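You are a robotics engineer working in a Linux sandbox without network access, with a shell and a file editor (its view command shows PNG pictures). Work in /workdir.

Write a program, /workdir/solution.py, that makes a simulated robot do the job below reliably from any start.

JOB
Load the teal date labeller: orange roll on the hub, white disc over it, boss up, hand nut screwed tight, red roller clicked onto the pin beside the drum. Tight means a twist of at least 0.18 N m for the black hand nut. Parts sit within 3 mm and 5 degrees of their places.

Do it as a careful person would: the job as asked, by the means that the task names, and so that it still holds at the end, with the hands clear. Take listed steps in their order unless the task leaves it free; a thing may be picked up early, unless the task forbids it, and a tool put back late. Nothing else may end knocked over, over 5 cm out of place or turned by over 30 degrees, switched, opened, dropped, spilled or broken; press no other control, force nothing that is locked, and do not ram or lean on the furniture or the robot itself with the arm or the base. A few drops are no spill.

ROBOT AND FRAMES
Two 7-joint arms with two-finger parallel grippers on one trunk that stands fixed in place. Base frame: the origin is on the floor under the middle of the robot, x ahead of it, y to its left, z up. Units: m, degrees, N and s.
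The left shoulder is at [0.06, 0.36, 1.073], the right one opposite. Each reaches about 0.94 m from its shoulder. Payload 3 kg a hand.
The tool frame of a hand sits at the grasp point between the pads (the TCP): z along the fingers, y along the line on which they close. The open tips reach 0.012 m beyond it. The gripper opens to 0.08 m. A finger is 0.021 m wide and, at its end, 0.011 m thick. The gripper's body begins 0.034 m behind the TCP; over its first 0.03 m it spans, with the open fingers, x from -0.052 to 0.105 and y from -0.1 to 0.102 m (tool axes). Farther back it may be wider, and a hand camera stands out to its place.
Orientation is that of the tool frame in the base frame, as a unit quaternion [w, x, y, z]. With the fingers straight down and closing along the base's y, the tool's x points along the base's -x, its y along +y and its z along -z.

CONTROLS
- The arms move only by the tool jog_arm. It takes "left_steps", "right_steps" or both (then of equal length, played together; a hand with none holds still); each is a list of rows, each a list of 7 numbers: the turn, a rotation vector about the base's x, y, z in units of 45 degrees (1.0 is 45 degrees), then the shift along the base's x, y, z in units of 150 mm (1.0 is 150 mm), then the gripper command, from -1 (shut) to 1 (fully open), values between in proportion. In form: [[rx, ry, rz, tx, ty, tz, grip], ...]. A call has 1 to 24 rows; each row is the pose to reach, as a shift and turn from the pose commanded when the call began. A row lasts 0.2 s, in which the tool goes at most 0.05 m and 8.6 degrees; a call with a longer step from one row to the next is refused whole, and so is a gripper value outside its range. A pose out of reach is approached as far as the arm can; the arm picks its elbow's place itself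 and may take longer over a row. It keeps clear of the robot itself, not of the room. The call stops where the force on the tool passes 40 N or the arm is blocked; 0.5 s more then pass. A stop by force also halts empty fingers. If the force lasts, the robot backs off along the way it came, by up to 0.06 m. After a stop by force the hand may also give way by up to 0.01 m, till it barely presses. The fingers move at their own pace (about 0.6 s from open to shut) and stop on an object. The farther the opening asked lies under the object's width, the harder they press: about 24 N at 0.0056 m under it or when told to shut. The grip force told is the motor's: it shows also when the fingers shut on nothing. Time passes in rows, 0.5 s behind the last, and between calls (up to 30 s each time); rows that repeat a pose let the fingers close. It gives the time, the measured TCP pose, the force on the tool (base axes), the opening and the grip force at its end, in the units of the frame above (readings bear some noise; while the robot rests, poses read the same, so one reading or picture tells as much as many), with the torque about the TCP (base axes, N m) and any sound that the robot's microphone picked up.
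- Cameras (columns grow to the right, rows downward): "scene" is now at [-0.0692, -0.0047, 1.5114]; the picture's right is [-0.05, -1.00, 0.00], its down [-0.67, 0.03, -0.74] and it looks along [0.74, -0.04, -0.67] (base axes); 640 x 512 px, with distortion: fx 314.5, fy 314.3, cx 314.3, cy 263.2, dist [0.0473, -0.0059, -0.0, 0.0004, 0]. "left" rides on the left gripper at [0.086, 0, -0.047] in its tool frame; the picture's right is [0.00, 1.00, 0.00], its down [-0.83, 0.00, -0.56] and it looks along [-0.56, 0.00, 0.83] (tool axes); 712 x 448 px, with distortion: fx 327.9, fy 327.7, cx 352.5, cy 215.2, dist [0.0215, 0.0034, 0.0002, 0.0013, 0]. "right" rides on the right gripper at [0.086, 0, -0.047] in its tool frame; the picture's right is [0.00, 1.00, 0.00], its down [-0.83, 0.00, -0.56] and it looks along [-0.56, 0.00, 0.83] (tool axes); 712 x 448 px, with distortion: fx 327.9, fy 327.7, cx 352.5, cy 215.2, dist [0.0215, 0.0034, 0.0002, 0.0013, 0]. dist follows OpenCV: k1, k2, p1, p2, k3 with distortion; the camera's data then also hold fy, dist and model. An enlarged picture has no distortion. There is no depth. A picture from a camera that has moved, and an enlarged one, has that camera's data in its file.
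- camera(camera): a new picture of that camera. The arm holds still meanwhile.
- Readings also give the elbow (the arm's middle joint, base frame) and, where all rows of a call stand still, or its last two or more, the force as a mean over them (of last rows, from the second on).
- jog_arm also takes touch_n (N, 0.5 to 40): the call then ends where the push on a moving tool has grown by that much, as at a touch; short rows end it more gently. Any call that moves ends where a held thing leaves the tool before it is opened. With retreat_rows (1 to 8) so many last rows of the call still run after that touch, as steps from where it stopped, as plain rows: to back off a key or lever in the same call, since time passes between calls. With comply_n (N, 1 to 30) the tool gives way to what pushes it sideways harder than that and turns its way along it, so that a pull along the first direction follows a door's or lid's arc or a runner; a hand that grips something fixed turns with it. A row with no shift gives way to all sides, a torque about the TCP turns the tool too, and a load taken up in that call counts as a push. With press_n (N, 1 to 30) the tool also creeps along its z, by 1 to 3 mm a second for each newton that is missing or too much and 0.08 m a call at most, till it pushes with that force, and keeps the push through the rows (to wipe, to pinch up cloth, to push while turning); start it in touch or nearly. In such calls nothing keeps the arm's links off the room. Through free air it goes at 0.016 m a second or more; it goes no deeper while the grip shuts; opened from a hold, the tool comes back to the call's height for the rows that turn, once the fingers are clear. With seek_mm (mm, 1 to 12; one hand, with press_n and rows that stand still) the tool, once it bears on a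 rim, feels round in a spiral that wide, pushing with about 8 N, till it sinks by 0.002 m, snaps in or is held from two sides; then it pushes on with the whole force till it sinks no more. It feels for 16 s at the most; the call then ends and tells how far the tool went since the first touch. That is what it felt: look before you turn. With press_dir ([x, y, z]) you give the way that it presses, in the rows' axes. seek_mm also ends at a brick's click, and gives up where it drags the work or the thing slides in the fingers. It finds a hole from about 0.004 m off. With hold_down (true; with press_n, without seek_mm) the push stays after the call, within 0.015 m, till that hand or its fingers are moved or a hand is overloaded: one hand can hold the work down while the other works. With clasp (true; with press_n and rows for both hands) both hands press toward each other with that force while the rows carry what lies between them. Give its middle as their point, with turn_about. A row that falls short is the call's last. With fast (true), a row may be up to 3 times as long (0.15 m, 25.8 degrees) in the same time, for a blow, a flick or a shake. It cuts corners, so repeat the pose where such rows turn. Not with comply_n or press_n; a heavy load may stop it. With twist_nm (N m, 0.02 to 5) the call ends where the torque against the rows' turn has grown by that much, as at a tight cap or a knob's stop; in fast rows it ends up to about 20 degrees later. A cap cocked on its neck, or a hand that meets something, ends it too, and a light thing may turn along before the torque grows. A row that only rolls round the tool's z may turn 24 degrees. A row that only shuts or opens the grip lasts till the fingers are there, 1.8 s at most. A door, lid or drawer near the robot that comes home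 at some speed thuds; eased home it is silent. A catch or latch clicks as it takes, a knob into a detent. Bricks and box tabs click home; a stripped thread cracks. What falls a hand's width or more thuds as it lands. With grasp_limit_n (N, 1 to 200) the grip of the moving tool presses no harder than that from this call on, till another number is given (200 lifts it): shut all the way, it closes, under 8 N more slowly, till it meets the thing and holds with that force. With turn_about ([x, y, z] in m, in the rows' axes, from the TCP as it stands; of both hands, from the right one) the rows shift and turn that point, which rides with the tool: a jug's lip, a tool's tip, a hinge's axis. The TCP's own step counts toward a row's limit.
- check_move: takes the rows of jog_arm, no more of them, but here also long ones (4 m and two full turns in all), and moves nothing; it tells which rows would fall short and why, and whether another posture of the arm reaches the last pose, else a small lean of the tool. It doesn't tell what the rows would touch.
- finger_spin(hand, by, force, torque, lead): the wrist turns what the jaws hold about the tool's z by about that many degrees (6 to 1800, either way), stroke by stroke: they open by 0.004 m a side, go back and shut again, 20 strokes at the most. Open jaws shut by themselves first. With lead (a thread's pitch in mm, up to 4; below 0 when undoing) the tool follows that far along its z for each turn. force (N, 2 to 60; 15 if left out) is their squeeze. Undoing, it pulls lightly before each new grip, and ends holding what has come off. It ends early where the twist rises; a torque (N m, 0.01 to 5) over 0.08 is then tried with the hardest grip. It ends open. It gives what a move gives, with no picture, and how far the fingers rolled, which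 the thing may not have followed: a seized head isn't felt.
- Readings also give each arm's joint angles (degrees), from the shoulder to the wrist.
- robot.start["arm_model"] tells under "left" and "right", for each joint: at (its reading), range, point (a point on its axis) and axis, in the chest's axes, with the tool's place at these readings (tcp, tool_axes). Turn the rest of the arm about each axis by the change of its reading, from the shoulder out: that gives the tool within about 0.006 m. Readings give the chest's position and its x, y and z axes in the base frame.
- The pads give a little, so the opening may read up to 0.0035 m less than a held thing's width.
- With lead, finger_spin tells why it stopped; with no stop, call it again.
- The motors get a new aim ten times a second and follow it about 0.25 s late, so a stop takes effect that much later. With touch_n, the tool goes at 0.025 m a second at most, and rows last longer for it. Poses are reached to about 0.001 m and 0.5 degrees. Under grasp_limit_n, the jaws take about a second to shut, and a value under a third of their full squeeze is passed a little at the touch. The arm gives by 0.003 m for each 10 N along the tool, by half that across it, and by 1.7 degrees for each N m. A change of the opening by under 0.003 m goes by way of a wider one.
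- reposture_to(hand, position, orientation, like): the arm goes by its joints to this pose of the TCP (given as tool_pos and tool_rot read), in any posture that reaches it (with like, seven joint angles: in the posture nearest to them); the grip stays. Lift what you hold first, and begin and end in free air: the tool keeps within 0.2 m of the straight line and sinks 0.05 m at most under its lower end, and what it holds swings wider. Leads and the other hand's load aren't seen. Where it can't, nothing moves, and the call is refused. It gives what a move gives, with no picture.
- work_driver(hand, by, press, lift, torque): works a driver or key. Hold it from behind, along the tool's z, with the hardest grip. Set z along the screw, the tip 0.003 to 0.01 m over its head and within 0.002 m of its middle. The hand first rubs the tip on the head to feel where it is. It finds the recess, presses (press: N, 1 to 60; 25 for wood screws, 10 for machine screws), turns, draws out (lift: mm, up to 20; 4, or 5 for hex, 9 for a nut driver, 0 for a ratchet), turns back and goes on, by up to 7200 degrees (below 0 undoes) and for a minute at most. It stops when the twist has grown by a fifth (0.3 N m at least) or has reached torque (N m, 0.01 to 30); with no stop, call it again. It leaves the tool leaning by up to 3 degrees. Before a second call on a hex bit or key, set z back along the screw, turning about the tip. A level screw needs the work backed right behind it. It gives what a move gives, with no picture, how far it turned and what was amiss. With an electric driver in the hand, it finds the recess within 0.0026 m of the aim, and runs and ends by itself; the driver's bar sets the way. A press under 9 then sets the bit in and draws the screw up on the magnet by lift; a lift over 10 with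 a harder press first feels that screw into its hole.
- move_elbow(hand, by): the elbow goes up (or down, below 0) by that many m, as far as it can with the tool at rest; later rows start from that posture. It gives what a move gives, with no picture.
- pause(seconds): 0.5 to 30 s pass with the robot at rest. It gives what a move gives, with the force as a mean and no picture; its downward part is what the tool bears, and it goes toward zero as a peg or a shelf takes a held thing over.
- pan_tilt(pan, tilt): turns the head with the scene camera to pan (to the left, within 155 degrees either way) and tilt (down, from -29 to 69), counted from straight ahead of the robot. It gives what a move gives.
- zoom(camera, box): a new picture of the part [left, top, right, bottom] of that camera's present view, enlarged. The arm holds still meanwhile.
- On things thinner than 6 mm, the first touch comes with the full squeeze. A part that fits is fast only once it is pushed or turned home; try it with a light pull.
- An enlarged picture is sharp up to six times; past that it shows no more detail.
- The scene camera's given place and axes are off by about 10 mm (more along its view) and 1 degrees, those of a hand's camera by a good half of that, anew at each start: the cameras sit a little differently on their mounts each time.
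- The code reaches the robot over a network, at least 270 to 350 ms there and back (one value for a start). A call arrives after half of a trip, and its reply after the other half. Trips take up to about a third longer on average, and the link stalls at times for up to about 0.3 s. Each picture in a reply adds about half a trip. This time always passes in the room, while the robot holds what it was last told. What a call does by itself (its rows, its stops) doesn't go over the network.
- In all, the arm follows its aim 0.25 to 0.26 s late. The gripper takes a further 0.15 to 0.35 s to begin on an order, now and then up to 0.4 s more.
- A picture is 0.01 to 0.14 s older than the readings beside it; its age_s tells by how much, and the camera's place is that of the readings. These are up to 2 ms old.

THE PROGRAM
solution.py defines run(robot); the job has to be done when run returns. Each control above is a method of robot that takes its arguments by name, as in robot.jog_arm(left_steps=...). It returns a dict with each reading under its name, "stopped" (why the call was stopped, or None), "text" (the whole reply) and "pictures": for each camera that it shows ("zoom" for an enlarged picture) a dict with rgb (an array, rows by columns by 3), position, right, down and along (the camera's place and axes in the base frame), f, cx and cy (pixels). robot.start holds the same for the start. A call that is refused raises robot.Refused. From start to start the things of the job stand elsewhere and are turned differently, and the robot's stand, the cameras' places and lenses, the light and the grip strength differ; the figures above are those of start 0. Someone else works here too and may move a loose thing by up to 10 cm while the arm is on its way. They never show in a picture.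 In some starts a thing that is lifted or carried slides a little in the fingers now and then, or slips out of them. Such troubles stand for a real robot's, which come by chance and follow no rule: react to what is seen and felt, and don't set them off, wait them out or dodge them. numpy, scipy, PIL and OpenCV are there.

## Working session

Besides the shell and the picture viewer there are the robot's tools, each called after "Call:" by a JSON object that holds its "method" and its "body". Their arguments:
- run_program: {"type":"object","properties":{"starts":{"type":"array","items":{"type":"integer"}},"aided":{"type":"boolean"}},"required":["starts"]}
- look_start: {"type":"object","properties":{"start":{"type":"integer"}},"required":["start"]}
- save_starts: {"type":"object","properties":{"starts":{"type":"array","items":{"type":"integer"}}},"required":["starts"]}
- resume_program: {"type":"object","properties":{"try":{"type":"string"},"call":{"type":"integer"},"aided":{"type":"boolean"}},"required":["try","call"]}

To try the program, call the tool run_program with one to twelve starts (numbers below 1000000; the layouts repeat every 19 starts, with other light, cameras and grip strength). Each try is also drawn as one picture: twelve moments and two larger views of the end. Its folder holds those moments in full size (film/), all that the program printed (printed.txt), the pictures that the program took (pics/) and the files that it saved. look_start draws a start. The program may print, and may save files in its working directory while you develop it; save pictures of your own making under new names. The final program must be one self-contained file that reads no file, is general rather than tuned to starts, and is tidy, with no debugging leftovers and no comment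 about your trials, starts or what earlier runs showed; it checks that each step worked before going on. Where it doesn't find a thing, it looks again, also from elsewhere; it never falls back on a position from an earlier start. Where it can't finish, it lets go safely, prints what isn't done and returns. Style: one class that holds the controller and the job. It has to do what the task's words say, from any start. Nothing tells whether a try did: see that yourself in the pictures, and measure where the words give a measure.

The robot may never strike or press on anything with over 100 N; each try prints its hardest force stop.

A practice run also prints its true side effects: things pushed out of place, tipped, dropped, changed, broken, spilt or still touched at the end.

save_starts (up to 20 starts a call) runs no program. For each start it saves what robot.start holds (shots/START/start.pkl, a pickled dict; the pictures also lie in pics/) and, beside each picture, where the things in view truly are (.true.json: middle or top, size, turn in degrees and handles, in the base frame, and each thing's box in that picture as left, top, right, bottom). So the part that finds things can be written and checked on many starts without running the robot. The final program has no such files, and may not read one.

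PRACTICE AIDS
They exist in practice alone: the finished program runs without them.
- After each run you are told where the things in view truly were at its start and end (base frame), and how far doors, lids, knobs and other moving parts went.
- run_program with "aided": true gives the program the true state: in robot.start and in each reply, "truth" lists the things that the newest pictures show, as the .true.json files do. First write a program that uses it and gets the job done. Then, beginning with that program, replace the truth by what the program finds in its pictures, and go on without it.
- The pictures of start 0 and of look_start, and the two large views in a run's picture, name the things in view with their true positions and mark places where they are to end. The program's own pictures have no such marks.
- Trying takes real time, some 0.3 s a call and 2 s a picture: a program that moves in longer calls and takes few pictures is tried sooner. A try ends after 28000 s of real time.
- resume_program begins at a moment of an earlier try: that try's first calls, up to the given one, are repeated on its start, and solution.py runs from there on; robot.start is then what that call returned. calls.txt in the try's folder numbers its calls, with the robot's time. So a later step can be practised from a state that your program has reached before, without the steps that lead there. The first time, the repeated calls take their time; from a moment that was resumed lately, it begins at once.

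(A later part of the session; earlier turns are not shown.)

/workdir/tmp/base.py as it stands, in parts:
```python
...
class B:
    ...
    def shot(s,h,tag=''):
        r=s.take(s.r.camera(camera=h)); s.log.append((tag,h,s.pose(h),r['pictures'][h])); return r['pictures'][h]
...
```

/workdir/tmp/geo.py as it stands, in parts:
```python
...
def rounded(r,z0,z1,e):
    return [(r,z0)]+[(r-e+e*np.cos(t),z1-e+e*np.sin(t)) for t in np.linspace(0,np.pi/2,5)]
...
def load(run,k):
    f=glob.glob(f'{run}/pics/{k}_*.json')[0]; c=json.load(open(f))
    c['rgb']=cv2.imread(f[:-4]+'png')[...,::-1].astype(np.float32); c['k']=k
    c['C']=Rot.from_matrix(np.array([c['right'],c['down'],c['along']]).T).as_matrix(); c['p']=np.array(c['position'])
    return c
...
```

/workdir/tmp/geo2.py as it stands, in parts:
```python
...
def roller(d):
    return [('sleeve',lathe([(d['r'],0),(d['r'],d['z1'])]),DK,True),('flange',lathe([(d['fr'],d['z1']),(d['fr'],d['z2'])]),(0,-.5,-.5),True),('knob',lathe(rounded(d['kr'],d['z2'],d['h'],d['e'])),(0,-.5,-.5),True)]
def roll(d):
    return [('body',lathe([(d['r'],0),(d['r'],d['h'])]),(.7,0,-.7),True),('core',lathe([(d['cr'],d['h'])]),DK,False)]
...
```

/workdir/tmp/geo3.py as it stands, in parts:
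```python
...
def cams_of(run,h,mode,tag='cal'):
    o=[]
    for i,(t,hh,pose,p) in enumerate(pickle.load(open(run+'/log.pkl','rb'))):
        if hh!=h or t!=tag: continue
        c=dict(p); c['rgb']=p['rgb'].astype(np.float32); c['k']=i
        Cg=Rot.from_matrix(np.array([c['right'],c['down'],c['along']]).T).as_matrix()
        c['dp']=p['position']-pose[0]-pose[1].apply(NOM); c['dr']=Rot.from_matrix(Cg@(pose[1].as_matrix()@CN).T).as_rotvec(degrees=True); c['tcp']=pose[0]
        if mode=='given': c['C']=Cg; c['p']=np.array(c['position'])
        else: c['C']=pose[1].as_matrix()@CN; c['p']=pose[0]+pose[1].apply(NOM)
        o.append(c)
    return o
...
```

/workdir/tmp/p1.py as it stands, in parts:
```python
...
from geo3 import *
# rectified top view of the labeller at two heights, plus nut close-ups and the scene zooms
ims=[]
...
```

View /workdir/tmp/m.png

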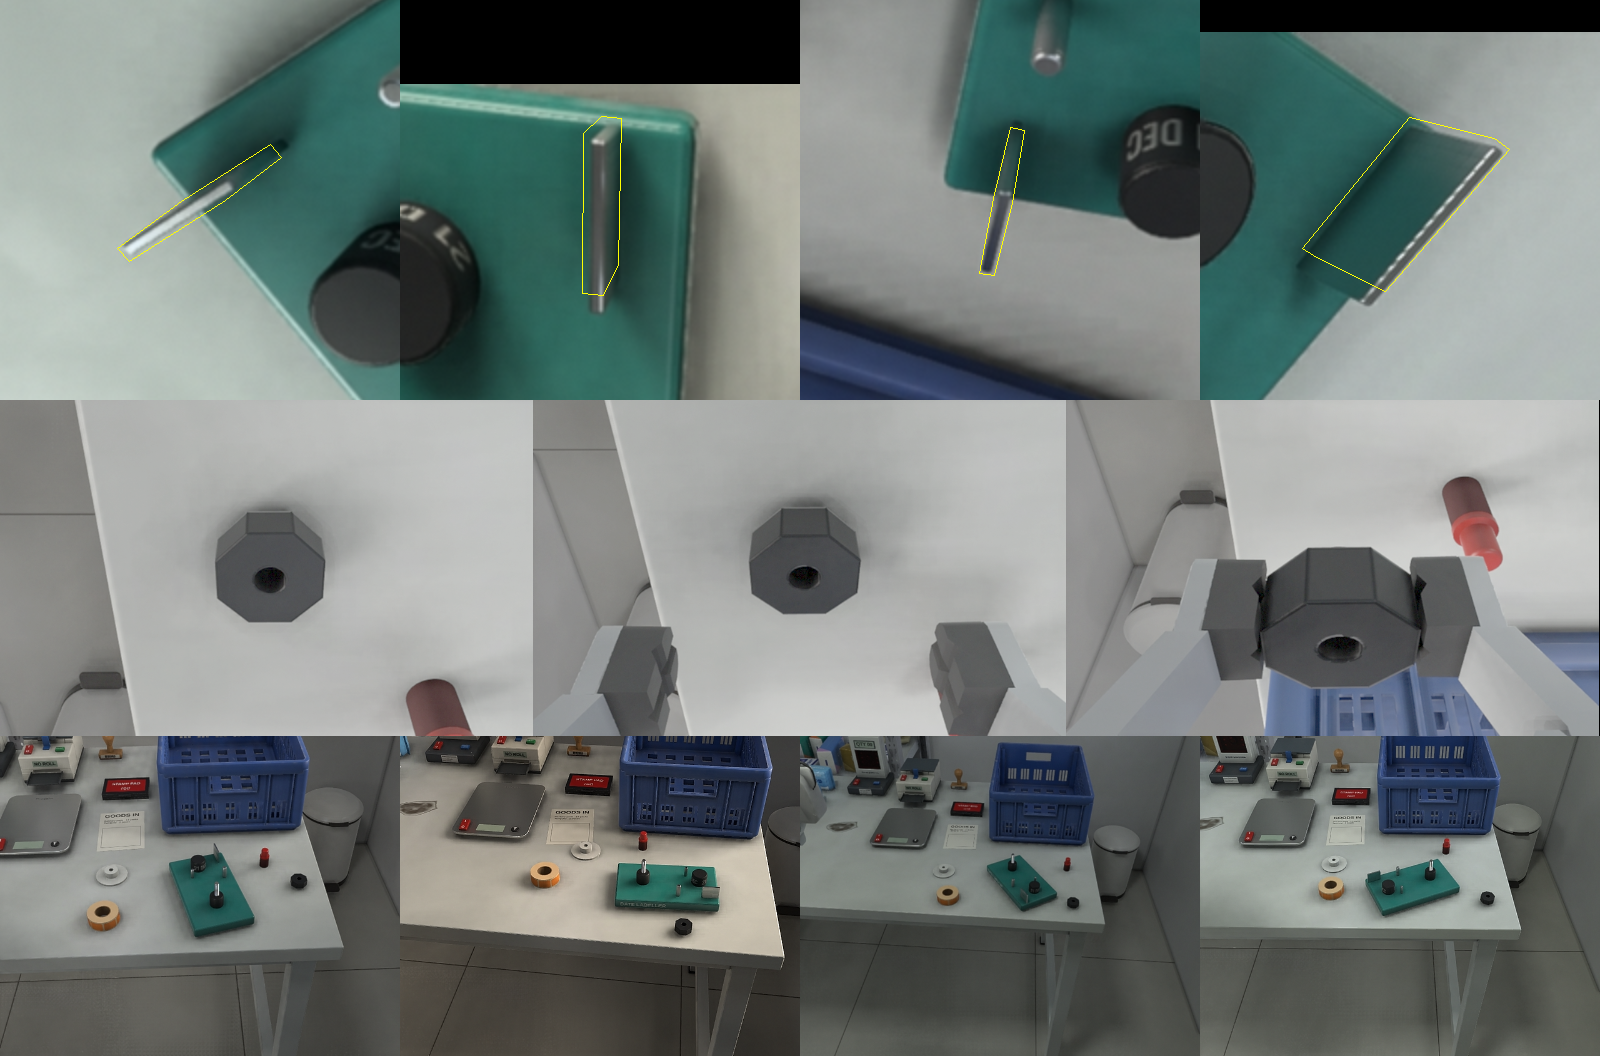

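```bash
mkdir -p /workdir/src && cd /workdir && cat > src/main.py <<'E'
"""Load the date labeller: label roll, guide disc, hand nut, ink roller.

Things are measured by fitting their outlines to the hand cameras' pictures.
Poses are 4 x 4 matrices in the base frame; lengths are in m, angles in degrees.
"""
import itertools
from types import SimpleNamespace as Record

import cv2
import numpy as np
from numpy.linalg import inv, norm
from scipy.spatial import ConvexHull
from scipy.spatial.transform import Rotation


def frame(x=0.0, y=0.0, z=0.0, rx=0.0, ry=0.0, rz=0.0):
    """The pose with that origin and that rotation vector."""
    pose = np.eye(4)
    pose[:3, :3] = Rotation.from_rotvec([rx, ry, rz], degrees=True).as_matrix()
    pose[:3, 3] = x, y, z
    return pose


def apply(pose, points):
    return np.asarray(points) @ pose[:3, :3].T + pose[:3, 3]


def turn(start, end):
    """The rotation vector that takes one pose's axes to the other's."""
    return Rotation.from_matrix(end[:3, :3] @ start[:3, :3].T).as_rotvec(degrees=True)


def slant(pose, upright=np.eye(4)):
    """The angle between the z axes of two poses."""
    return np.degrees(np.arccos(np.clip(pose[:3, 2] @ upright[:3, 2], -1, 1)))


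def grid(*axes):
    return np.stack(np.meshgrid(*axes), -1).reshape(-1, len(axes)).astype(float)


def lathe(profile, x=0.0, y=0.0, sides=48):
    """Points on a turned body, from its (radius, height) pairs in mm."""
    angle = np.arange(sides) * 2 * np.pi / sides
    return np.vstack([np.c_[x + r * np.cos(angle), y + r * np.sin(angle), np.full(sides, z)]
                      for r, z in profile]) / 1000


def peg(radius, foot, top, edge):
    """The profile of a cylinder whose top edge is rounded."""
    return [(radius, foot)] + [(radius - edge + edge * np.cos(a), top - edge + edge * np.sin(a))
                               for a in np.linspace(0, np.pi / 2, 4)]


def solid(points, contrast=None):
    """A convex piece. Its outline is measured where it has a colour contrast."""
    planes = np.unique(ConvexHull(points).equations.round(6), axis=0)
    return Record(points=points, contrast=contrast, planes=planes, facing=0)


def ring(radius, height, facing, contrast):
    """A circular edge on a face that looks up (1) or down (-1)."""
    return Record(points=lathe([(radius, height)]), contrast=contrast, planes=None, facing=facing)


# Weights on red, green and blue that rise from a thing's surroundings to the thing.
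TEAL = np.array([-1.0, 0.7, 0.3])
ORANGE = np.array([1.0, 0.0, -1.0])
RED = np.array([1.0, -0.5, -0.5])
BLUE = np.array([-0.5, -0.5, 1.0])
LIGHT = np.full(3, 1 / 3)
DARK = -LIGHT
POST = 0.2 * DARK - TEAL

PLATE_PROFILE = [(0, 2.05), (3, 3.3)] + peg(4.2, 6.25, 23.85, 4.2)
MODELS = {
    'labeller': [
        solid(np.vstack([lathe(PLATE_PROFILE, x, y, 16) for x, y in grid([-90.5, 90.5], [-50.55, 50.55])]), TEAL),
        solid(lathe(peg(12.4, 24, 46, 2.8), -45, 0), POST),
        solid(lathe([(4.03, 46), (4.03, 71.5), (3.08, 74)], -45, 0, 24), POST),
        solid(lathe(peg(14.15, 24, 45.2, 2), 60, 4), POST),
        solid(lathe(peg(4, 24, 48.4, 3.1), 20, -36, 24), POST),
        solid(lathe(peg(3, 24, 44.4, 3), 36, 22, 24), POST),
        solid(grid([63, 93], [-39.5, -36.5], [24, 49]) / 1000)],
    'crate': [solid(grid([-200, 200], [-150, 150], [0, 170]) / 1000, BLUE)],
    'roll': [solid(lathe([(28, 0), (28, 22)]), ORANGE), ring(14.2, 22, 1, DARK), ring(14.2, 0, -1, DARK)],
    'disc': [solid(lathe([(31, 0), (31, 3.1)])), solid(lathe([(13, 3.1), (13, 15.5)])),
             ring(31, 3.1, 1, LIGHT), ring(13, 15.5, 1, LIGHT), ring(4.4, 15.5, 1, DARK),
             ring(31, 0, -1, LIGHT), ring(4.4, 0, -1, DARK)],
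    'nut': [solid(lathe([(16.4, 2), (16.4, 16.5)], sides=8), DARK), ring(4.3, 16.5, 1, DARK)],
    'roller': [solid(lathe([(9, 0), (9, 22)]), RED), solid(lathe([(9.5, 22), (9.5, 25.6)]), RED),
               solid(lathe(peg(6.9, 25.6, 40, 2)), RED)],
}
SURE = 0.6


class LabellerJob:
    """Controls the robot and does the job."""

    # ------------------------------------------------------------------ outlines in pictures

    @staticmethod
    def as_view(shot, camera, hand=None, gap=0.08, tool=None):
        """A picture, balanced so that the table is white, with the pose of its camera."""
        rgb = shot['rgb'].astype(np.float32)
        pixels = rgb[::4, ::4].reshape(-1, 3)
        grey = pixels[np.ptp(pixels, axis=1) <= 0.3 * pixels.max(1)]
        level = grey.mean(1)
        white = np.median(grey[level >= np.median(level)], axis=0) if len(grey) else 128
        return Record(rgb=rgb / np.maximum(white, 20), f=shot['f'], centre=np.array([shot['cx'], shot['cy']]),
                      camera=camera, hand=hand, gap=gap, tool=tool, slopes={})

    @staticmethod
    def project(view, points):
        """Pixels of points given in the camera's frame."""
        return view.f * points[..., :2] / np.maximum(points[..., 2:], 1e-3) + view.centre

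    @staticmethod
    def on_plane(view, pixels, height):
        """Where the rays through these pixels meet a level plane."""
        rays = np.c_[(pixels - view.centre) / view.f, np.ones(len(pixels))] @ view.camera[:3, :3].T
        return view.camera[:3, 3] + rays * (height - view.camera[2, 3]) / np.minimum(rays[:, 2:], -1e-3)

    @staticmethod
    def sample(image, pixels):
        return cv2.remap(image, pixels.astype(np.float32), None, cv2.INTER_LINEAR)

    def slope(self, view, pixels, contrast, blur):
        """How the weighted colour changes along the columns and rows, scaled to the height of a step."""
        blur = round(max(blur, 1.2), 1)
        if blur not in view.slopes:
            smooth = cv2.GaussianBlur(view.rgb, (0, 0), blur) * (2.5 * blur / 8)
            view.slopes[blur] = [cv2.Sobel(smooth, -1, 1, 0), cv2.Sobel(smooth, -1, 0, 1)]
        return np.stack([(self.sample(image, pixels) * contrast).sum(-1) for image in view.slopes[blur]], -1)

    @staticmethod
    def screened(points, eye, planes, beyond=False):
        """Which points a convex piece hides from the eye; with beyond, also those seen against it."""
        room = -(points @ planes[:, :3].T + planes[:, 3] + 0.0002)
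        rate = (eye - points) @ planes[:, :3].T
        limit = room / np.where(abs(rate) < 1e-12, 1e-12, rate)
        return np.where(rate < 0, limit, -1 if beyond else 0).max(1) < np.where(rate >= 0, limit, 1).min(1)

    @staticmethod
    def fingers(gap):
        """The two fingers as convex pieces in the tool's frame."""
        tip = grid([-0.012, 0.012], [gap / 2 - 0.002, gap / 2 + 0.013], [0.013])
        root = grid([-0.014, 0.014], [gap / 2 - 0.002, gap / 2 + 0.034], [-0.05])
        return [solid(np.vstack([tip, root]) * [1, side, 1]) for side in (1, -1)]

    def outline(self, view, name, pose):
        """The visible edge points of a thing (in its own frame), their outward normals and contrasts."""
        to_camera = inv(view.camera) @ pose
        eye = inv(to_camera)[:3, 3]
        screens = [(inv(place) @ pose, piece) for other, place in self.poses.items() if other != name
                   for piece in MODELS[other]]
        if view.hand:
            screens += [(inv(view.tool) @ pose, piece) for piece in self.fingers(view.gap)]
        edges = []
        for piece in MODELS[name]:
            if piece.contrast is None or piece.facing * (eye[2] - piece.points[0, 2]) < 0:
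                continue
            seen = apply(to_camera, piece.points)
            seen = Rotation.align_vectors([0, 0, 1], seen.mean(0))[0].apply(seen)
            flat = self.project(view, seen)
            loop = cv2.convexHull(flat.astype(np.float32), returnPoints=False)[:, 0]
            loop = np.r_[loop, loop[0]]
            along = np.r_[0, np.cumsum(norm(np.diff(flat[loop], axis=0), axis=1))]
            marks = np.linspace(0, along[-1], int(np.clip(along[-1] / 4, 12, 240)), endpoint=False)
            points, ahead, behind = (np.stack([np.interp(marks + shift, along, piece.points[loop, k], period=along[-1])
                                               for k in range(3)], 1) for shift in (0, 1, -1))
            tangent = self.project(view, apply(to_camera, ahead)) - self.project(view, apply(to_camera, behind))
            normals = tangent[:, ::-1] * [1, -1] / np.maximum(norm(tangent, axis=1, keepdims=True), 1e-9)
            pixels = self.project(view, apply(to_camera, points))
            keep = ((pixels > 5) & (pixels < np.array(view.rgb.shape[1::-1]) - 6)).all(1)
            for other in MODELS[name]:
                if other is not piece and other.planes is not None:
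                    alike = piece.contrast is RED and other.contrast is RED
                    keep[keep] = ~self.screened(points[keep], eye, other.planes, alike)
            for into, other in screens:
                if other.planes is not None:
                    keep[keep] = ~self.screened(apply(into, points[keep]), apply(into, eye), other.planes)
            edges.append(np.c_[points, normals, np.tile(piece.contrast, (len(points), 1))][keep])
        edges = np.vstack(edges)
        return edges[:, :3], edges[:, 3:5], edges[:, 5:]

    @staticmethod
    def scale(view, pose):
        """Pixels per metre at a thing's distance."""
        return view.f / max((inv(view.camera) @ pose)[2, 3], 0.08)

    def scan(self, view, name, poses, shifts, step):
        """The best of these poses, each moved by each of the shifts, with how well edges follow it."""
        best = (-1.0, poses[0])
        for pose in poses:
            points, normals, contrast = (part[::2] for part in self.outline(view, name, pose))
            if len(points) < 8:
                continue
            pixels = self.project(view, apply(inv(view.camera), apply(pose, points) + shifts[:, None]))
            slope = self.slope(view, pixels, contrast, 0.6 * step * self.scale(view, poses[0]))
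            faint = 0.015 if name == 'disc' else 0.08
            scores = (-(slope * normals).sum(-1) / np.hypot(norm(slope, axis=-1), faint)).mean(1)
            if scores.max() > best[0]:
                best = (scores.max(), frame(*shifts[scores.argmax()]) @ pose)
        return best

    def match(self, view, name, pose, reach):
        """Edges of the picture within reach of the outline: its points, their normals, the edges' pixels."""
        points, normals, contrast = self.outline(view, name, pose)
        if not len(points):
            return points, normals, normals, 0
        pixels = self.project(view, apply(inv(view.camera) @ pose, points))
        span = np.ceil(max(reach * self.scale(view, pose), 1.5)) + 0.5
        offsets = np.arange(-span, span + 0.1, 0.5)
        across = pixels[:, None] + offsets[:, None] * normals[:, None]
        fall = -(self.slope(view, across, contrast[:, None], 0) * normals[:, None]).sum(-1)
        before, middle, after = fall[:, :-2], fall[:, 1:-1], fall[:, 2:]
        peaks = np.where((middle >= before) & (middle > after), middle, 0)
        chosen = np.arange(len(points)), (peaks * (1 - 0.5 * (offsets[1:-1] / span) ** 2)).argmax(1)
        bend = np.minimum(before - 2 * middle + after, -1e-9)
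        offset = offsets[1:-1][chosen[1]] + 0.25 * ((before - after) / bend)[chosen]
        found = peaks[chosen] > (0.012 if name == 'disc' else 0.03)
        return points[found], normals[found], (pixels + offset[:, None] * normals)[found], len(points)

    def fit(self, views, name, pose, play, reaches, axes=np.eye(4)):
        """Refine a pose until its outline lies on the pictures' edges; also gives the share that does.

        play: how far it may shift along and turn about the given axes; six more values free
        the mount of the views' camera as well.
        """
        play = np.r_[play, np.zeros(12 - len(play))]
        free = np.flatnonzero(play)
        pivot = frame(*pose[:3, 3]) @ frame(0, 0, 0, *turn(np.eye(4), axes))
        cameras = [view.camera for view in views]
        change = np.zeros(12)

        def placed(change):
            return pivot @ frame(*change[:6]) @ inv(pivot) @ pose

        def misses(change):
            thing, mount = placed(change), frame(*change[6:])
            return np.concatenate([
                ((self.project(view, apply(inv(camera @ mount) @ thing, points)) - pixels) * normals).sum(1)
                for view, camera, (points, normals, pixels, _) in zip(views, cameras, matches)])

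        for reach in reaches:
            matches = [self.match(view, name, placed(change), reach) for view in views]
            soft = max(0.6, reach * self.scale(views[0], pose) / 5)
            for _ in range(4):
                miss = misses(change)
                rates = np.stack([misses(change + 1e-3 * play * (np.arange(12) == k)) - miss for k in free], 1) / 1e-3
                weighted = rates.T / (soft ** 2 + miss ** 2) / 10
                change[free] -= play[free] * np.linalg.solve(weighted @ rates + np.eye(len(free)),
                                                             weighted @ miss + change[free] / play[free])
            for view, camera in zip(views, cameras):
                view.camera = camera @ frame(*change[6:])
        close = abs(misses(change)) < max(1.2, 0.0006 * self.scale(views[0], pose))
        return placed(change), close.sum() / max(sum(match[3] for match in matches), 24 * len(views))

    # ------------------------------------------------------------------ finding things

    def patch(self, view, colour):
        """The outline pixels of the largest patch in the labeller's teal or the crate's blue, if any."""
        r, g, b = cv2.GaussianBlur(view.rgb, (0, 0), 1.0).transpose(2, 0, 1)
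        if colour is TEAL:
            mask = (g - r > 0.38 * g + 0.02) & (b > 0.65 * g) & (b < 1.2 * g)
        else:
            mask = (b - g > 0.33 * b + 0.02) & (g > 0.9 * r)
        mask = cv2.morphologyEx(mask.astype(np.uint8), cv2.MORPH_CLOSE, np.ones((5, 5), np.uint8))
        shapes = cv2.findContours(mask, cv2.RETR_EXTERNAL, cv2.CHAIN_APPROX_SIMPLE)[0]
        largest = max(shapes, key=cv2.contourArea, default=None)
        if largest is None or cv2.contourArea(largest) < (0.04 * view.f) ** 2:
            return None
        return cv2.convexHull(largest)[:, 0].astype(float)

    def footprint(self, view, colour, height):
        """The pose of the upright box of that colour and height, its long side along x, if it is in view."""
        pixels = self.patch(view, colour)
        if pixels is None:
            return None
        low, high = (self.on_plane(view, pixels, self.table + z)[:, :2].astype(np.float32) for z in (0, height))
        area, both = cv2.intersectConvexConvex(1000 * low, 1000 * high)
        if area < 2500:
            return None
        (x, y), (length, width), angle = cv2.minAreaRect(both)
        return frame(x / 1000, y / 1000, self.table, rz=angle + 90 * (length < width))

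    def sight_labeller(self, view, play):
        """The labeller's pose from its colour and outline in one view, or None."""
        rough = self.footprint(view, TEAL, 0.024)
        if rough is None:
            return None
        fits = [self.fit([view], 'labeller', rough @ frame(rz=half), play, (0.012, 0.008, 0.004, 0.002, 0.001))
                for half in (0, 180)]
        pose, share = max(fits, key=lambda fit: fit[1])
        return pose if share > SURE else None
E
cat > tmp/vt.py <<'E'
import sys,pickle,time; sys.path.insert(0,'src'); sys.path.insert(0,'tmp')
import importlib, main
from main import *
np.set_printoptions(precision=4, suppress=True, linewidth=200)
a=np.radians(34.22); NOM=np.eye(4); NOM[:3,:3]=np.array([[0,1,0],[-np.cos(a),0,-np.sin(a)],[-np.sin(a),0,np.cos(a)]]).T; NOM[:3,3]=[0.086,0,-0.047]
def job():
    j=LabellerJob.__new__(LabellerJob); j.poses={}; j.table=0.85; return j
def shotcam(s):
    T=np.eye(4); T[:3,:3]=Rotation.from_matrix(np.array([s['right'],s['down'],s['along']]).T).as_matrix(); T[:3,3]=s['position']; return T
def mk(e,mount=NOM,gap=0.08):
    tag,h,pose,s=e
    if h=='scene': return LabellerJob.as_view(s,shotcam(s))
    T=np.eye(4); T[:3,:3]=pose[1].as_matrix(); T[:3,3]=pose[0]
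    return LabellerJob.as_view(s,T@mount,h,gap,T)
def show(j,v,items,text=''):
    im=(np.clip(v.rgb[...,::-1]*0.65,0,1)**0.8*255).astype(np.uint8).copy()
    for name,pose in items:
        if pose is None: continue
        P,n,c=j.outline(v,name,pose)
        for u in j.project(v,apply(inv(v.camera)@pose,P)): cv2.circle(im,tuple(np.round(u).astype(int)),0,(0,255,255),-1)
    cv2.putText(im,text,(3,18),0,0.6,(0,255,0),2); return cv2.resize(im,(712,449))
def mont(ims,cols,sc=1,out='tmp/m.png'):
    ims=list(ims)
    while len(ims)%cols: ims.append(ims[0]*0)
    cv2.imwrite(out,cv2.resize(np.vstack([np.hstack(ims[i:i+cols]) for i in range(0,len(ims),cols)]),None,fx=sc,fy=sc,interpolation=cv2.INTER_AREA))
def desc(T): return None if T is None else f'{(T[:3,3]*1000).round(1)} {turn(np.eye(4),T).round(1)}'
E
cat > tmp/t1.py <<'E'
import sys; sys.path.insert(0,'tmp')
from vt import *
for s in (0,3,11,14):
    run=f'runs/008_start{s}'; log=pickle.load(open(run+'/log.pkl','rb')); tr=pickle.load(open(run+'/truth.pkl','rb'))
    print('=====',s,tr['date labeller']['centre'],tr['date labeller']['yaw'])
    j=job(); v=mk(log[2]); print('scene',desc(j.footprint(v,TEAL,0.024)))
    for h in ('left','right'):
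        j=job(); vs=[mk(e) for e in log if e[1]==h and e[0]=='cal']
        t=time.time()
        for v in vs:
            P=j.sight_labeller(v,[.01,.01,.015,1,1,5]); print('  ',desc(P), None if P is None else j.fit([v],'labeller',P,[.01,.01,.015,1,1,5],[0.001])[1].round(2))
        t1=time.time()
        P=j.sight_labeller(vs[0],[.01,.01,.015,1,1,5]); P=frame(*P[:2,3],0.85,rz=np.degrees(np.arctan2(P[1,0],P[0,0])))
        P,sh=j.fit(vs[:5],'labeller',P,[.02,.02,.02,0,0,5,.01,.01,.015,1.5,1.5,1.5],[.018,.012,.008,.004,.002,.0012])
        M=inv(NOM)@inv(vs[0].tool)@vs[0].camera
        print(h,desc(P),sh.round(2),'mount',desc(M),'t',round(t1-t,1),round(time.time()-t1,1))
        pickle.dump((P,NOM@M),open(f'tmp/c2_{s}_{h}.pkl','wb'))
E
python3 tmp/t1.py
```

```text
===== 0 [0.634, -0.038, 0.887] 14.0
scene [634.3 -59.4 850. ] [ 0.   0.  13.1]
   [634.1 -45.1 840.6] [ 0.6  0.  14.2] 0.81
   [627.4 -40.9 841.7] [ 0.4 -0.6 14.1] 0.92
   [640.7 -40.3 840.3] [ 0.2  0.6 14.1] 0.92
   [636.8 -46.8 842.9] [ 0.7  0.  14.2] 0.92
   [630.9 -42.9 839.2] [ 0.6  0.1 14. ] 0.93
   [629.5 -43.7 840. ] [ 0.5 -0.3 14.1] 0.93
left [633.9 -38.3 851.4] [ 0.   0.  14.1] 0.89 mount [  7.4  -0.2 -11.5] [-0.5 -0.3 -0.2] t 0.7 0.4
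   None None
   [637.4 -43.  843.9] [-1.   0.  14.3] 0.81
   [635.2 -31.8 846.3] [ 0.7 -0.7 14.4] 0.94
   [642.3 -36.3 847.9] [-0.6 -1.  14.2] 0.96
   [638.9 -36.8 845.2] [-0.4 -1.  14.6] 0.84
   [640.3 -40.6 846.7] [-0.9 -0.8 14.4] 0.81Traceback (most recent call last):
  File "/workdir/tmp/t1.py", line 13, in <module>
    P=j.sight_labeller(vs[0],[.01,.01,.015,1,1,5]); P=frame(*P[:2,3],0.85,rz=np.degrees(np.arctan2(P[1,0],P[0,0])))
                                                             ~^^^^^^
TypeError: 'NoneType' object is not subscriptable
```

```bash
cd /workdir; cat > tmp/t2.py <<'E'
import sys; sys.path.insert(0,'tmp')
from vt import *
ims=[]
for s in (0,3,11,14):
    run=f'runs/008_start{s}'; log=pickle.load(open(run+'/log.pkl','rb'))
    for h in ('left','right'):
        j=job(); vs=[mk(e) for e in log if e[1]==h and e[0]=='cal']
        for v in vs:
            r=j.footprint(v,TEAL,0.024); P=j.sight_labeller(v,[.01,.01,.015,1,1,5])
            if P is None:
                im=show(j,v,[('labeller',r)],f'{s} {h}'); cv2.polylines(im,[j.patch(v,TEAL).astype(np.int32)],True,(0,0,255),1); ims.append(im)
print(len(ims)); mont(ims,2)
E
python3 tmp/t2.py
```

```text
3
```

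View /workdir/tmp/m.png

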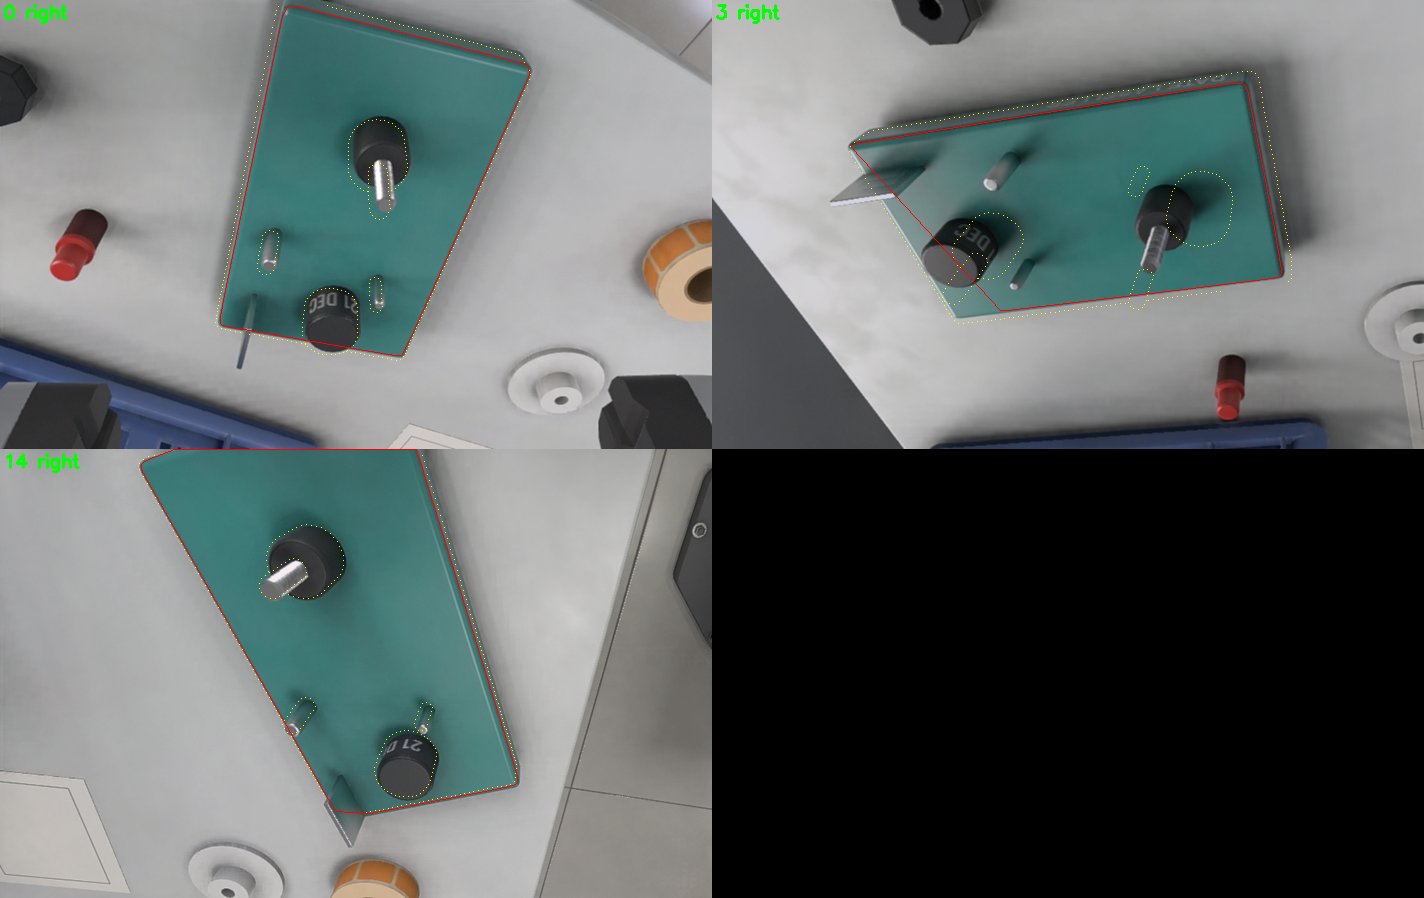

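```bash
cd /workdir; cat > tmp/t3.py <<'E'
import sys; sys.path.insert(0,'tmp')
from vt import *
import main
# residual of the edge at the plate's near side, for the top-slab and full models, against the angle at which the side is seen
full=MODELS['labeller'][0]
top=solid(np.vstack([lathe(peg(4.2,19.6,23.85,4.2), x, y, 16) for x, y in grid([-90.5, 90.5], [-50.55, 50.55])]), TEAL)
rest=MODELS['labeller'][1:]
rows={'full':[], 'top':[]}
for s in (0,3,11,14):
    run=f'runs/008_start{s}'; log=pickle.load(open(run+'/log.pkl','rb'))
    for h in ('left','right'):
        q,m=pickle.load(open(f'tmp/cal_{s}_{h}_tcp.pkl','rb')); P=frame(*q[:3],rz=np.degrees(q[3]))
        j=job(); vs=[mk(e,NOM@frame(*m[:3],*np.degrees(m[3:]))) for e in log if e[1]==h and e[0]=='cal']
        for v in vs:
            MODELS['labeller'][0]=full
            Q,_=j.fit([v],'labeller',P,[.002,.002,.002,.3,.3,.3],[.001,.001])
            for k,pc in (('full',full),('top',top)):
                MODELS['labeller'][0]=pc
                X,n,u,_=j.match(v,'labeller',Q,0.003)
                T=inv(v.camera)@Q; eye=inv(T)[:3,3]
                r=((u-j.project(v,apply(T,X)))*n).sum(1)/v.f*apply(T,X)[:,2]*1000
                ex=abs(X[:,0])>0.092; ey=abs(X[:,1])>0.052; ok=ex^ey
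                out=np.where(ex,(eye-X)[:,0]*np.sign(X[:,0]),(eye-X)[:,1]*np.sign(X[:,1]))
                rows[k].append(np.c_[np.degrees(np.arctan2(out,(eye-X)[:,2])),r][ok])
for k in rows:
    A=np.vstack(rows[k]); print(k)
    for a in range(-50,60,8):
        r=A[(A[:,0]>=a)&(A[:,0]<a+8),1]
        if len(r): print(a,len(r),np.percentile(r,[10,50,90]).round(2))
E
python3 tmp/t3.py
```

```text
full
-50 528 [-0.11  0.02  0.18]
-42 1798 [-0.13  0.    0.17]
-34 705 [-0.13  0.01  0.15]
-26 1166 [-0.13 -0.    0.14]
-18 491 [-0.18 -0.03  0.07]
-10 590 [-0.1  -0.01  0.1 ]
-2 1454 [-1.54 -0.18  0.08]
6 835 [-2.55 -0.05  0.12]
14 1008 [-0.05  0.08  0.27]
22 443 [-0.13  0.03  0.23]
30 334 [-0.29 -0.15 -0.03]
38 174 [-0.47 -0.21 -0.04]
top
-50 538 [-0.12  0.02  0.18]
-42 1819 [-0.14  0.    0.17]
-34 705 [-0.13  0.01  0.15]
-26 1166 [-0.13 -0.    0.14]
-18 495 [-0.18 -0.02  0.06]
-10 591 [-0.11 -0.01  0.11]
-2 1391 [-0.36  0.03  0.69]
6 837 [-1.08 -0.3   0.23]
14 1177 [-1.8  -0.23  0.26]
22 536 [-1.97 -0.21  0.56]
30 322 [-2.17 -0.31  0.34]
38 249 [-2.1  -0.19  0.  ]
```

```bash
cd /workdir; python3 - <<'E'
s=open('src/main.py').read()
s=s.replace("""            for other in MODELS[name]:
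                if other is not piece""","""            if piece.contrast is TEAL:  # seen edge-on, the plate's sides mirror the table
                sight = np.cross(points - eye, ahead - behind)
                keep &= (points[:, 2] > 0.015) | (abs(sight[:, 2]) > 0.3 * norm(sight, axis=1))
            for other in MODELS[name]:
                if other is not piece""")
s=s.replace("SURE = 0.6\n","""SURE = 0.6

PARTS = {
    'roll': Record(spot=(ORANGE, 0.025, 0.015)),
    'disc': Record(spot=(DARK, 0.004, 0.0155)),
    'nut': Record(spot=(DARK, 0.016, 0.010)),
    'roller': Record(spot=(RED, 0.010, 0.022)),
}
""")
s+='''
    def spots(self, view, name):
        """Places on the table near the labeller that stand out the way this part does, best first."""
        contrast, radius, height = PARTS[name].spot
        steps = np.arange(-0.42, 0.42, 0.002)
        places = self.poses['labeller'][:3, 3] + grid(steps, steps, [height]).reshape(len(steps), -1, 3)
        top = self.sample(view.rgb - 1, self.project(view, apply(inv(view.camera), places))) @ contrast
        top = cv2.GaussianBlur(top, (0, 0), radius / 0.004)
        angles = np.arange(12) * np.pi / 6
        around = [np.roll(top, np.round(radius / 0.001 * np.array([np.cos(a), np.sin(a)])).astype(int), (0, 1))
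                  for a in angles]
        stand_out = top - np.sort(around, axis=0)[-4]
        peaks = (stand_out == cv2.dilate(stand_out, np.ones((9, 9)))) & (stand_out > 0.05)
        return places[peaks][np.argsort(-stand_out[peaks])][:20, :2]

    def spot_part(self, view, name, near, spread):
        spins = (0, 11, 22, 34) if name == 'nut' else (0,)
        steps = np.arange(-spread, spread + 1e-6, 0.0015)
        score, pose = self.scan(view, name, [near @ frame(rz=spin) for spin in spins], grid(steps, steps, [0]), 0.0015)
        if score < 0.3:
            return pose, 0, score
        pose, share = self.fit([view], name, pose, [0.003, 0.003, 0.0007, 0, 0, 10 * (name == 'nut')], (0.002, 0.001))
        return pose, share, score
'''
open('src/main.py','w').write(s)
E
python3 tmp/t1.py | grep -v '^  '
cat > tmp/t4.py <<'E'
import sys; sys.path.insert(0,'tmp')
from vt import *
N={'roll':'orange label roll','disc':'white guide disc','nut':'black hand nut','roller':'red ink roller'}
ims=[]
for s in (0,3,11,14):
    run=f'runs/008_start{s}'; log=pickle.load(open(run+'/log.pkl','rb')); tr=pickle.load(open(run+'/truth.pkl','rb'))
    for h in ('left','right'):
        P,M=pickle.load(open(f'tmp/c2_{s}_{h}.pkl','rb')); j=job(); j.poses['labeller']=P; j.table=P[2,3]
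        v=[mk(e,M) for e in log if e[1]==h and e[0]=='wide'][0]; items=[]
        print('==',s,h)
        for name in N:
            t=time.time(); sp=j.spots(v,name); res=[]
            for k,xy in enumerate(sp):
                T,sh,sc=j.spot_part(v,name,frame(*xy,j.table),0.009); res.append((sh,sc,k,T))
            res.sort(key=lambda r:-r[0]-r[1]); c=np.array(tr[N[name]]['centre'][:2])
            print(name,len(sp),'t %.1f'%(time.time()-t),[(round(float(a),2),round(float(b),2),k,((T[:2,3]-c)*1000).round(1).tolist()) for a,b,k,T in res[:3]])
            if res and res[0][0]>0.5: items.append((name,res[0][3]))
        ims.append(show(j,v,items,f'{s} {h}'))
mont(ims,3,0.85)
E
python3 tmp/t4.py
```

```text
===== 0 [0.634, -0.038, 0.887] 14.0
scene [634.3 -59.4 850. ] [ 0.   0.  13.1]
left [633.9 -38.2 851.2] [ 0.   0.  14.1] 0.91 mount [  7.4  -0.3 -11.3] [-0.5 -0.3 -0.3] t 0.6 0.4
right [634.5 -38.1 851.3] [ 0.   0.  14.1] 0.93 mount [-1.5  3.1 -7.7] [0.9 0.5 0.7] t 0.6 0.4
===== 3 [0.693, -0.006, 0.887] -87.0
scene [698.5 -12.5 850. ] [ 0.   0.  93.6]
left [693.9  -6.4 847.8] [  0.    0.  -87.1] 0.81 mount [-0.5 -1.  -0. ] [ 0.8  0.7 -0.7] t 0.6 0.4
right [693.   -5.9 849.4] [  0.   0. -87.] 0.93 mount [-0.7 -5.9 -7.2] [-0.8  0.1 -0. ] t 0.6 0.4
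===== 11 [0.731, 0.002, 0.887] -147.0
scene [729.   -3.2 850. ] [ 0.   0.  31.8]
left [730.8   1.3 851.7] [  -0.    -0.  -147.6] 0.92 mount [ -0.4   2.9 -13.9] [-0.1 -0.   0.2] t 0.6 0.4
right [731.2   2.1 851. ] [  -0.    -0.  -147.2] 0.93 mount [ 1.8  2.1 -1.6] [ 0.3 -0.   0.1] t 0.7 0.4
===== 14 [0.618, -0.031, 0.887] 114.0
scene [625.2 -17.5 850. ] [  0.   0. 114.]
left [617.8 -30.7 848.6] [  0.    0.  114.5] 0.82 mount [ 2.8 -0.6  4.9] [-0.5 -0.1 -0.5] t 0.6 0.4
right [617.2 -31.1 851.4] [  0.    0.  114.1] 0.87 mount [1.1 3.7 5.4] [-0.1 -0.3 -0. ] t 0.6 0.4
== 0 left
roll 7 t 0.1 [(1.0, 0.75, 2, [-0.2, 0.1]), (0.0, 0.23, 1, [439.9, 10.3]), (0.0, 0.22, 0, [421.4, -29.2])]
disc 20 t 0.2 [(1.0, 0.99, 0, [-0.2, -0.2]), (0.55, 0.56, 2, [184.6, -38.3]), (0.43, 0.54, 12, [164.1, -210.1])]
nut 20 t 0.3 [(0.78, 0.95, 0, [-0.8, -0.4]), (0.44, 0.65, 17, [386.4, 392.9]), (0.4, 0.64, 15, [385.9, 392.8])]
roller 16 t 0.2 [(0.62, 0.79, 1, [0.4, -1.3]), (0.29, 0.61, 0, [17.2, -18.0]), (0.29, 0.44, 2, [-136.1, 285.3])]
== 0 right
roll 6 t 0.1 [(0.08, 0.3, 0, [438.3, 27.1]), (0.0, 0.17, 2, [148.5, -304.1]), (0.0, 0.14, 1, [3.0, -12.1])]
disc 20 t 0.2 [(0.94, 0.98, 0, [1.0, -0.1]), (0.42, 0.58, 15, [163.8, -339.1]), (0.4, 0.55, 5, [186.1, -51.9])]
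nut 20 t 0.2 [(0.74, 0.88, 0, [0.3, -0.1]), (0.52, 0.56, 5, [321.0, 354.6]), (0.44, 0.52, 1, [70.1, 63.1])]
roller 13 t 0.1 [(0.48, 0.6, 0, [5.8, -0.9]), (0.42, 0.55, 9, [-122.6, 292.2]), (0.33, 0.38, 2, [-145.7, 266.8])]
== 3 left
roll 5 t 0.1 [(0.3, 0.38, 0, [375.7, -53.7]), (0.24, 0.44, 2, [375.6, -16.3]), (0.0, 0.22, 1, [-4.1, -10.4])]
disc 20 t 0.1 [(0.89, 0.84, 0, [0.4, 0.7]), (0.29, 0.63, 14, [146.3, -110.5]), (0.45, 0.4, 12, [125.5, 16.1])]
nut 20 t 0.3 [(0.69, 0.92, 0, [0.8, -1.2]), (0.4, 0.44, 18, [505.5, 277.2]), (0.46, 0.34, 8, [528.8, -57.5])]
roller 15 t 0.1 [(0.44, 0.51, 11, [-117.9, 165.4]), (0.21, 0.67, 0, [19.8, -2.0]), (0.38, 0.34, 1, [-143.0, 157.2])]
== 3 right
roll 8 t 0.1 [(0.0, 0.29, 1, [348.0, 4.1]), (0.0, 0.24, 0, [-23.0, -31.9]), (0.0, 0.16, 2, [147.5, -183.9])]
disc 20 t 0.1 [(0.88, 0.84, 0, [-0.7, 2.0]), (0.51, 0.57, 12, [126.7, 6.0]), (0.48, 0.42, 16, [122.7, 24.5])]
nut 20 t 0.2 [(0.73, 0.92, 0, [0.2, -0.5]), (0.44, 0.49, 4, [230.1, 92.2]), (0.41, 0.47, 7, [77.9, 251.9])]
roller 15 t 0.1 [(0.83, 0.83, 1, [1.8, 2.1]), (0.38, 0.65, 0, [11.4, 6.8]), (0.33, 0.46, 5, [209.2, 160.1])]
== 11 left
roll 10 t 0.1 [(0.89, 0.94, 3, [1.1, -1.0]), (0.08, 0.55, 2, [482.7, 25.5]), (0.26, 0.35, 7, [429.5, -249.4])]
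disc 20 t 0.1 [(1.0, 0.98, 0, [1.8, -0.6]), (0.56, 0.42, 11, [219.9, -58.6]), (0.35, 0.49, 10, [-102.7, -25.0])]
nut 20 t 0.3 [(0.72, 0.92, 0, [-0.4, -1.1]), (0.47, 0.56, 19, [112.5, 350.8]), (0.33, 0.57, 12, [487.1, 365.3])]
roller 19 t 0.2 [(0.5, 0.75, 1, [0.2, -2.9]), (0.33, 0.61, 0, [5.6, -8.2]), (0.42, 0.51, 10, [-138.4, 300.9])]
== 11 right
roll 10 t 0.1 [(0.82, 0.87, 1, [0.4, -0.3]), (0.12, 0.52, 0, [464.9, 45.1]), (0.26, 0.35, 6, [437.4, -178.2])]
disc 20 t 0.1 [(0.71, 0.99, 0, [1.4, 1.8]), (0.4, 0.73, 12, [199.9, -364.7]), (0.48, 0.55, 3, [219.5, -67.1])]
nut 20 t 0.3 [(0.73, 0.91, 0, [0.9, -0.2]), (0.44, 0.57, 5, [420.4, 331.0]), (0.42, 0.5, 8, [426.9, 368.9])]
roller 15 t 0.1 [(0.33, 0.58, 0, [19.8, -2.9]), (0.38, 0.51, 9, [-134.8, 305.9]), (0.29, 0.47, 1, [268.6, 317.7])]
== 14 left
roll 6 t 0.1 [(0.79, 0.49, 2, [-2.6, -0.2]), (0.0, 0.24, 0, [385.8, -21.7]), (0.0, 0.2, 1, [405.8, 12.8])]
disc 20 t 0.1 [(1.0, 0.99, 0, [-2.6, 0.7]), (0.5, 0.47, 7, [179.3, -44.0]), (0.36, 0.38, 19, [164.4, -258.3])]
nut 20 t 0.3 [(0.74, 0.95, 0, [1.6, 0.1]), (0.4, 0.62, 9, [454.1, 385.4]), (0.35, 0.5, 13, [395.2, 385.6])]
roller 16 t 0.1 [(0.5, 0.78, 1, [2.0, 1.6]), (0.25, 0.7, 0, [19.8, -11.0]), (0.29, 0.4, 3, [216.6, 300.4])]
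== 14 right
roll 6 t 0.1 [(0.26, 0.36, 0, [394.6, 11.8]), (0.21, 0.35, 1, [-3.8, -7.8]), (0.0, 0.14, 2, [161.7, -275.1])]
disc 20 t 0.2 [(1.0, 0.98, 0, [-0.0, 0.7]), (0.49, 0.63, 17, [165.7, -346.4]), (0.48, 0.55, 12, [183.7, -57.5])]
nut 20 t 0.3 [(0.67, 0.89, 0, [0.5, 0.4]), (0.36, 0.58, 8, [397.7, 340.5]), (0.38, 0.46, 18, [400.6, 381.7])]
roller 13 t 0.1 [(0.21, 0.71, 0, [21.0, 0.7]), (0.29, 0.59, 10, [-134.0, 261.5]), (0.38, 0.45, 1, [224.9, 254.4])]
```

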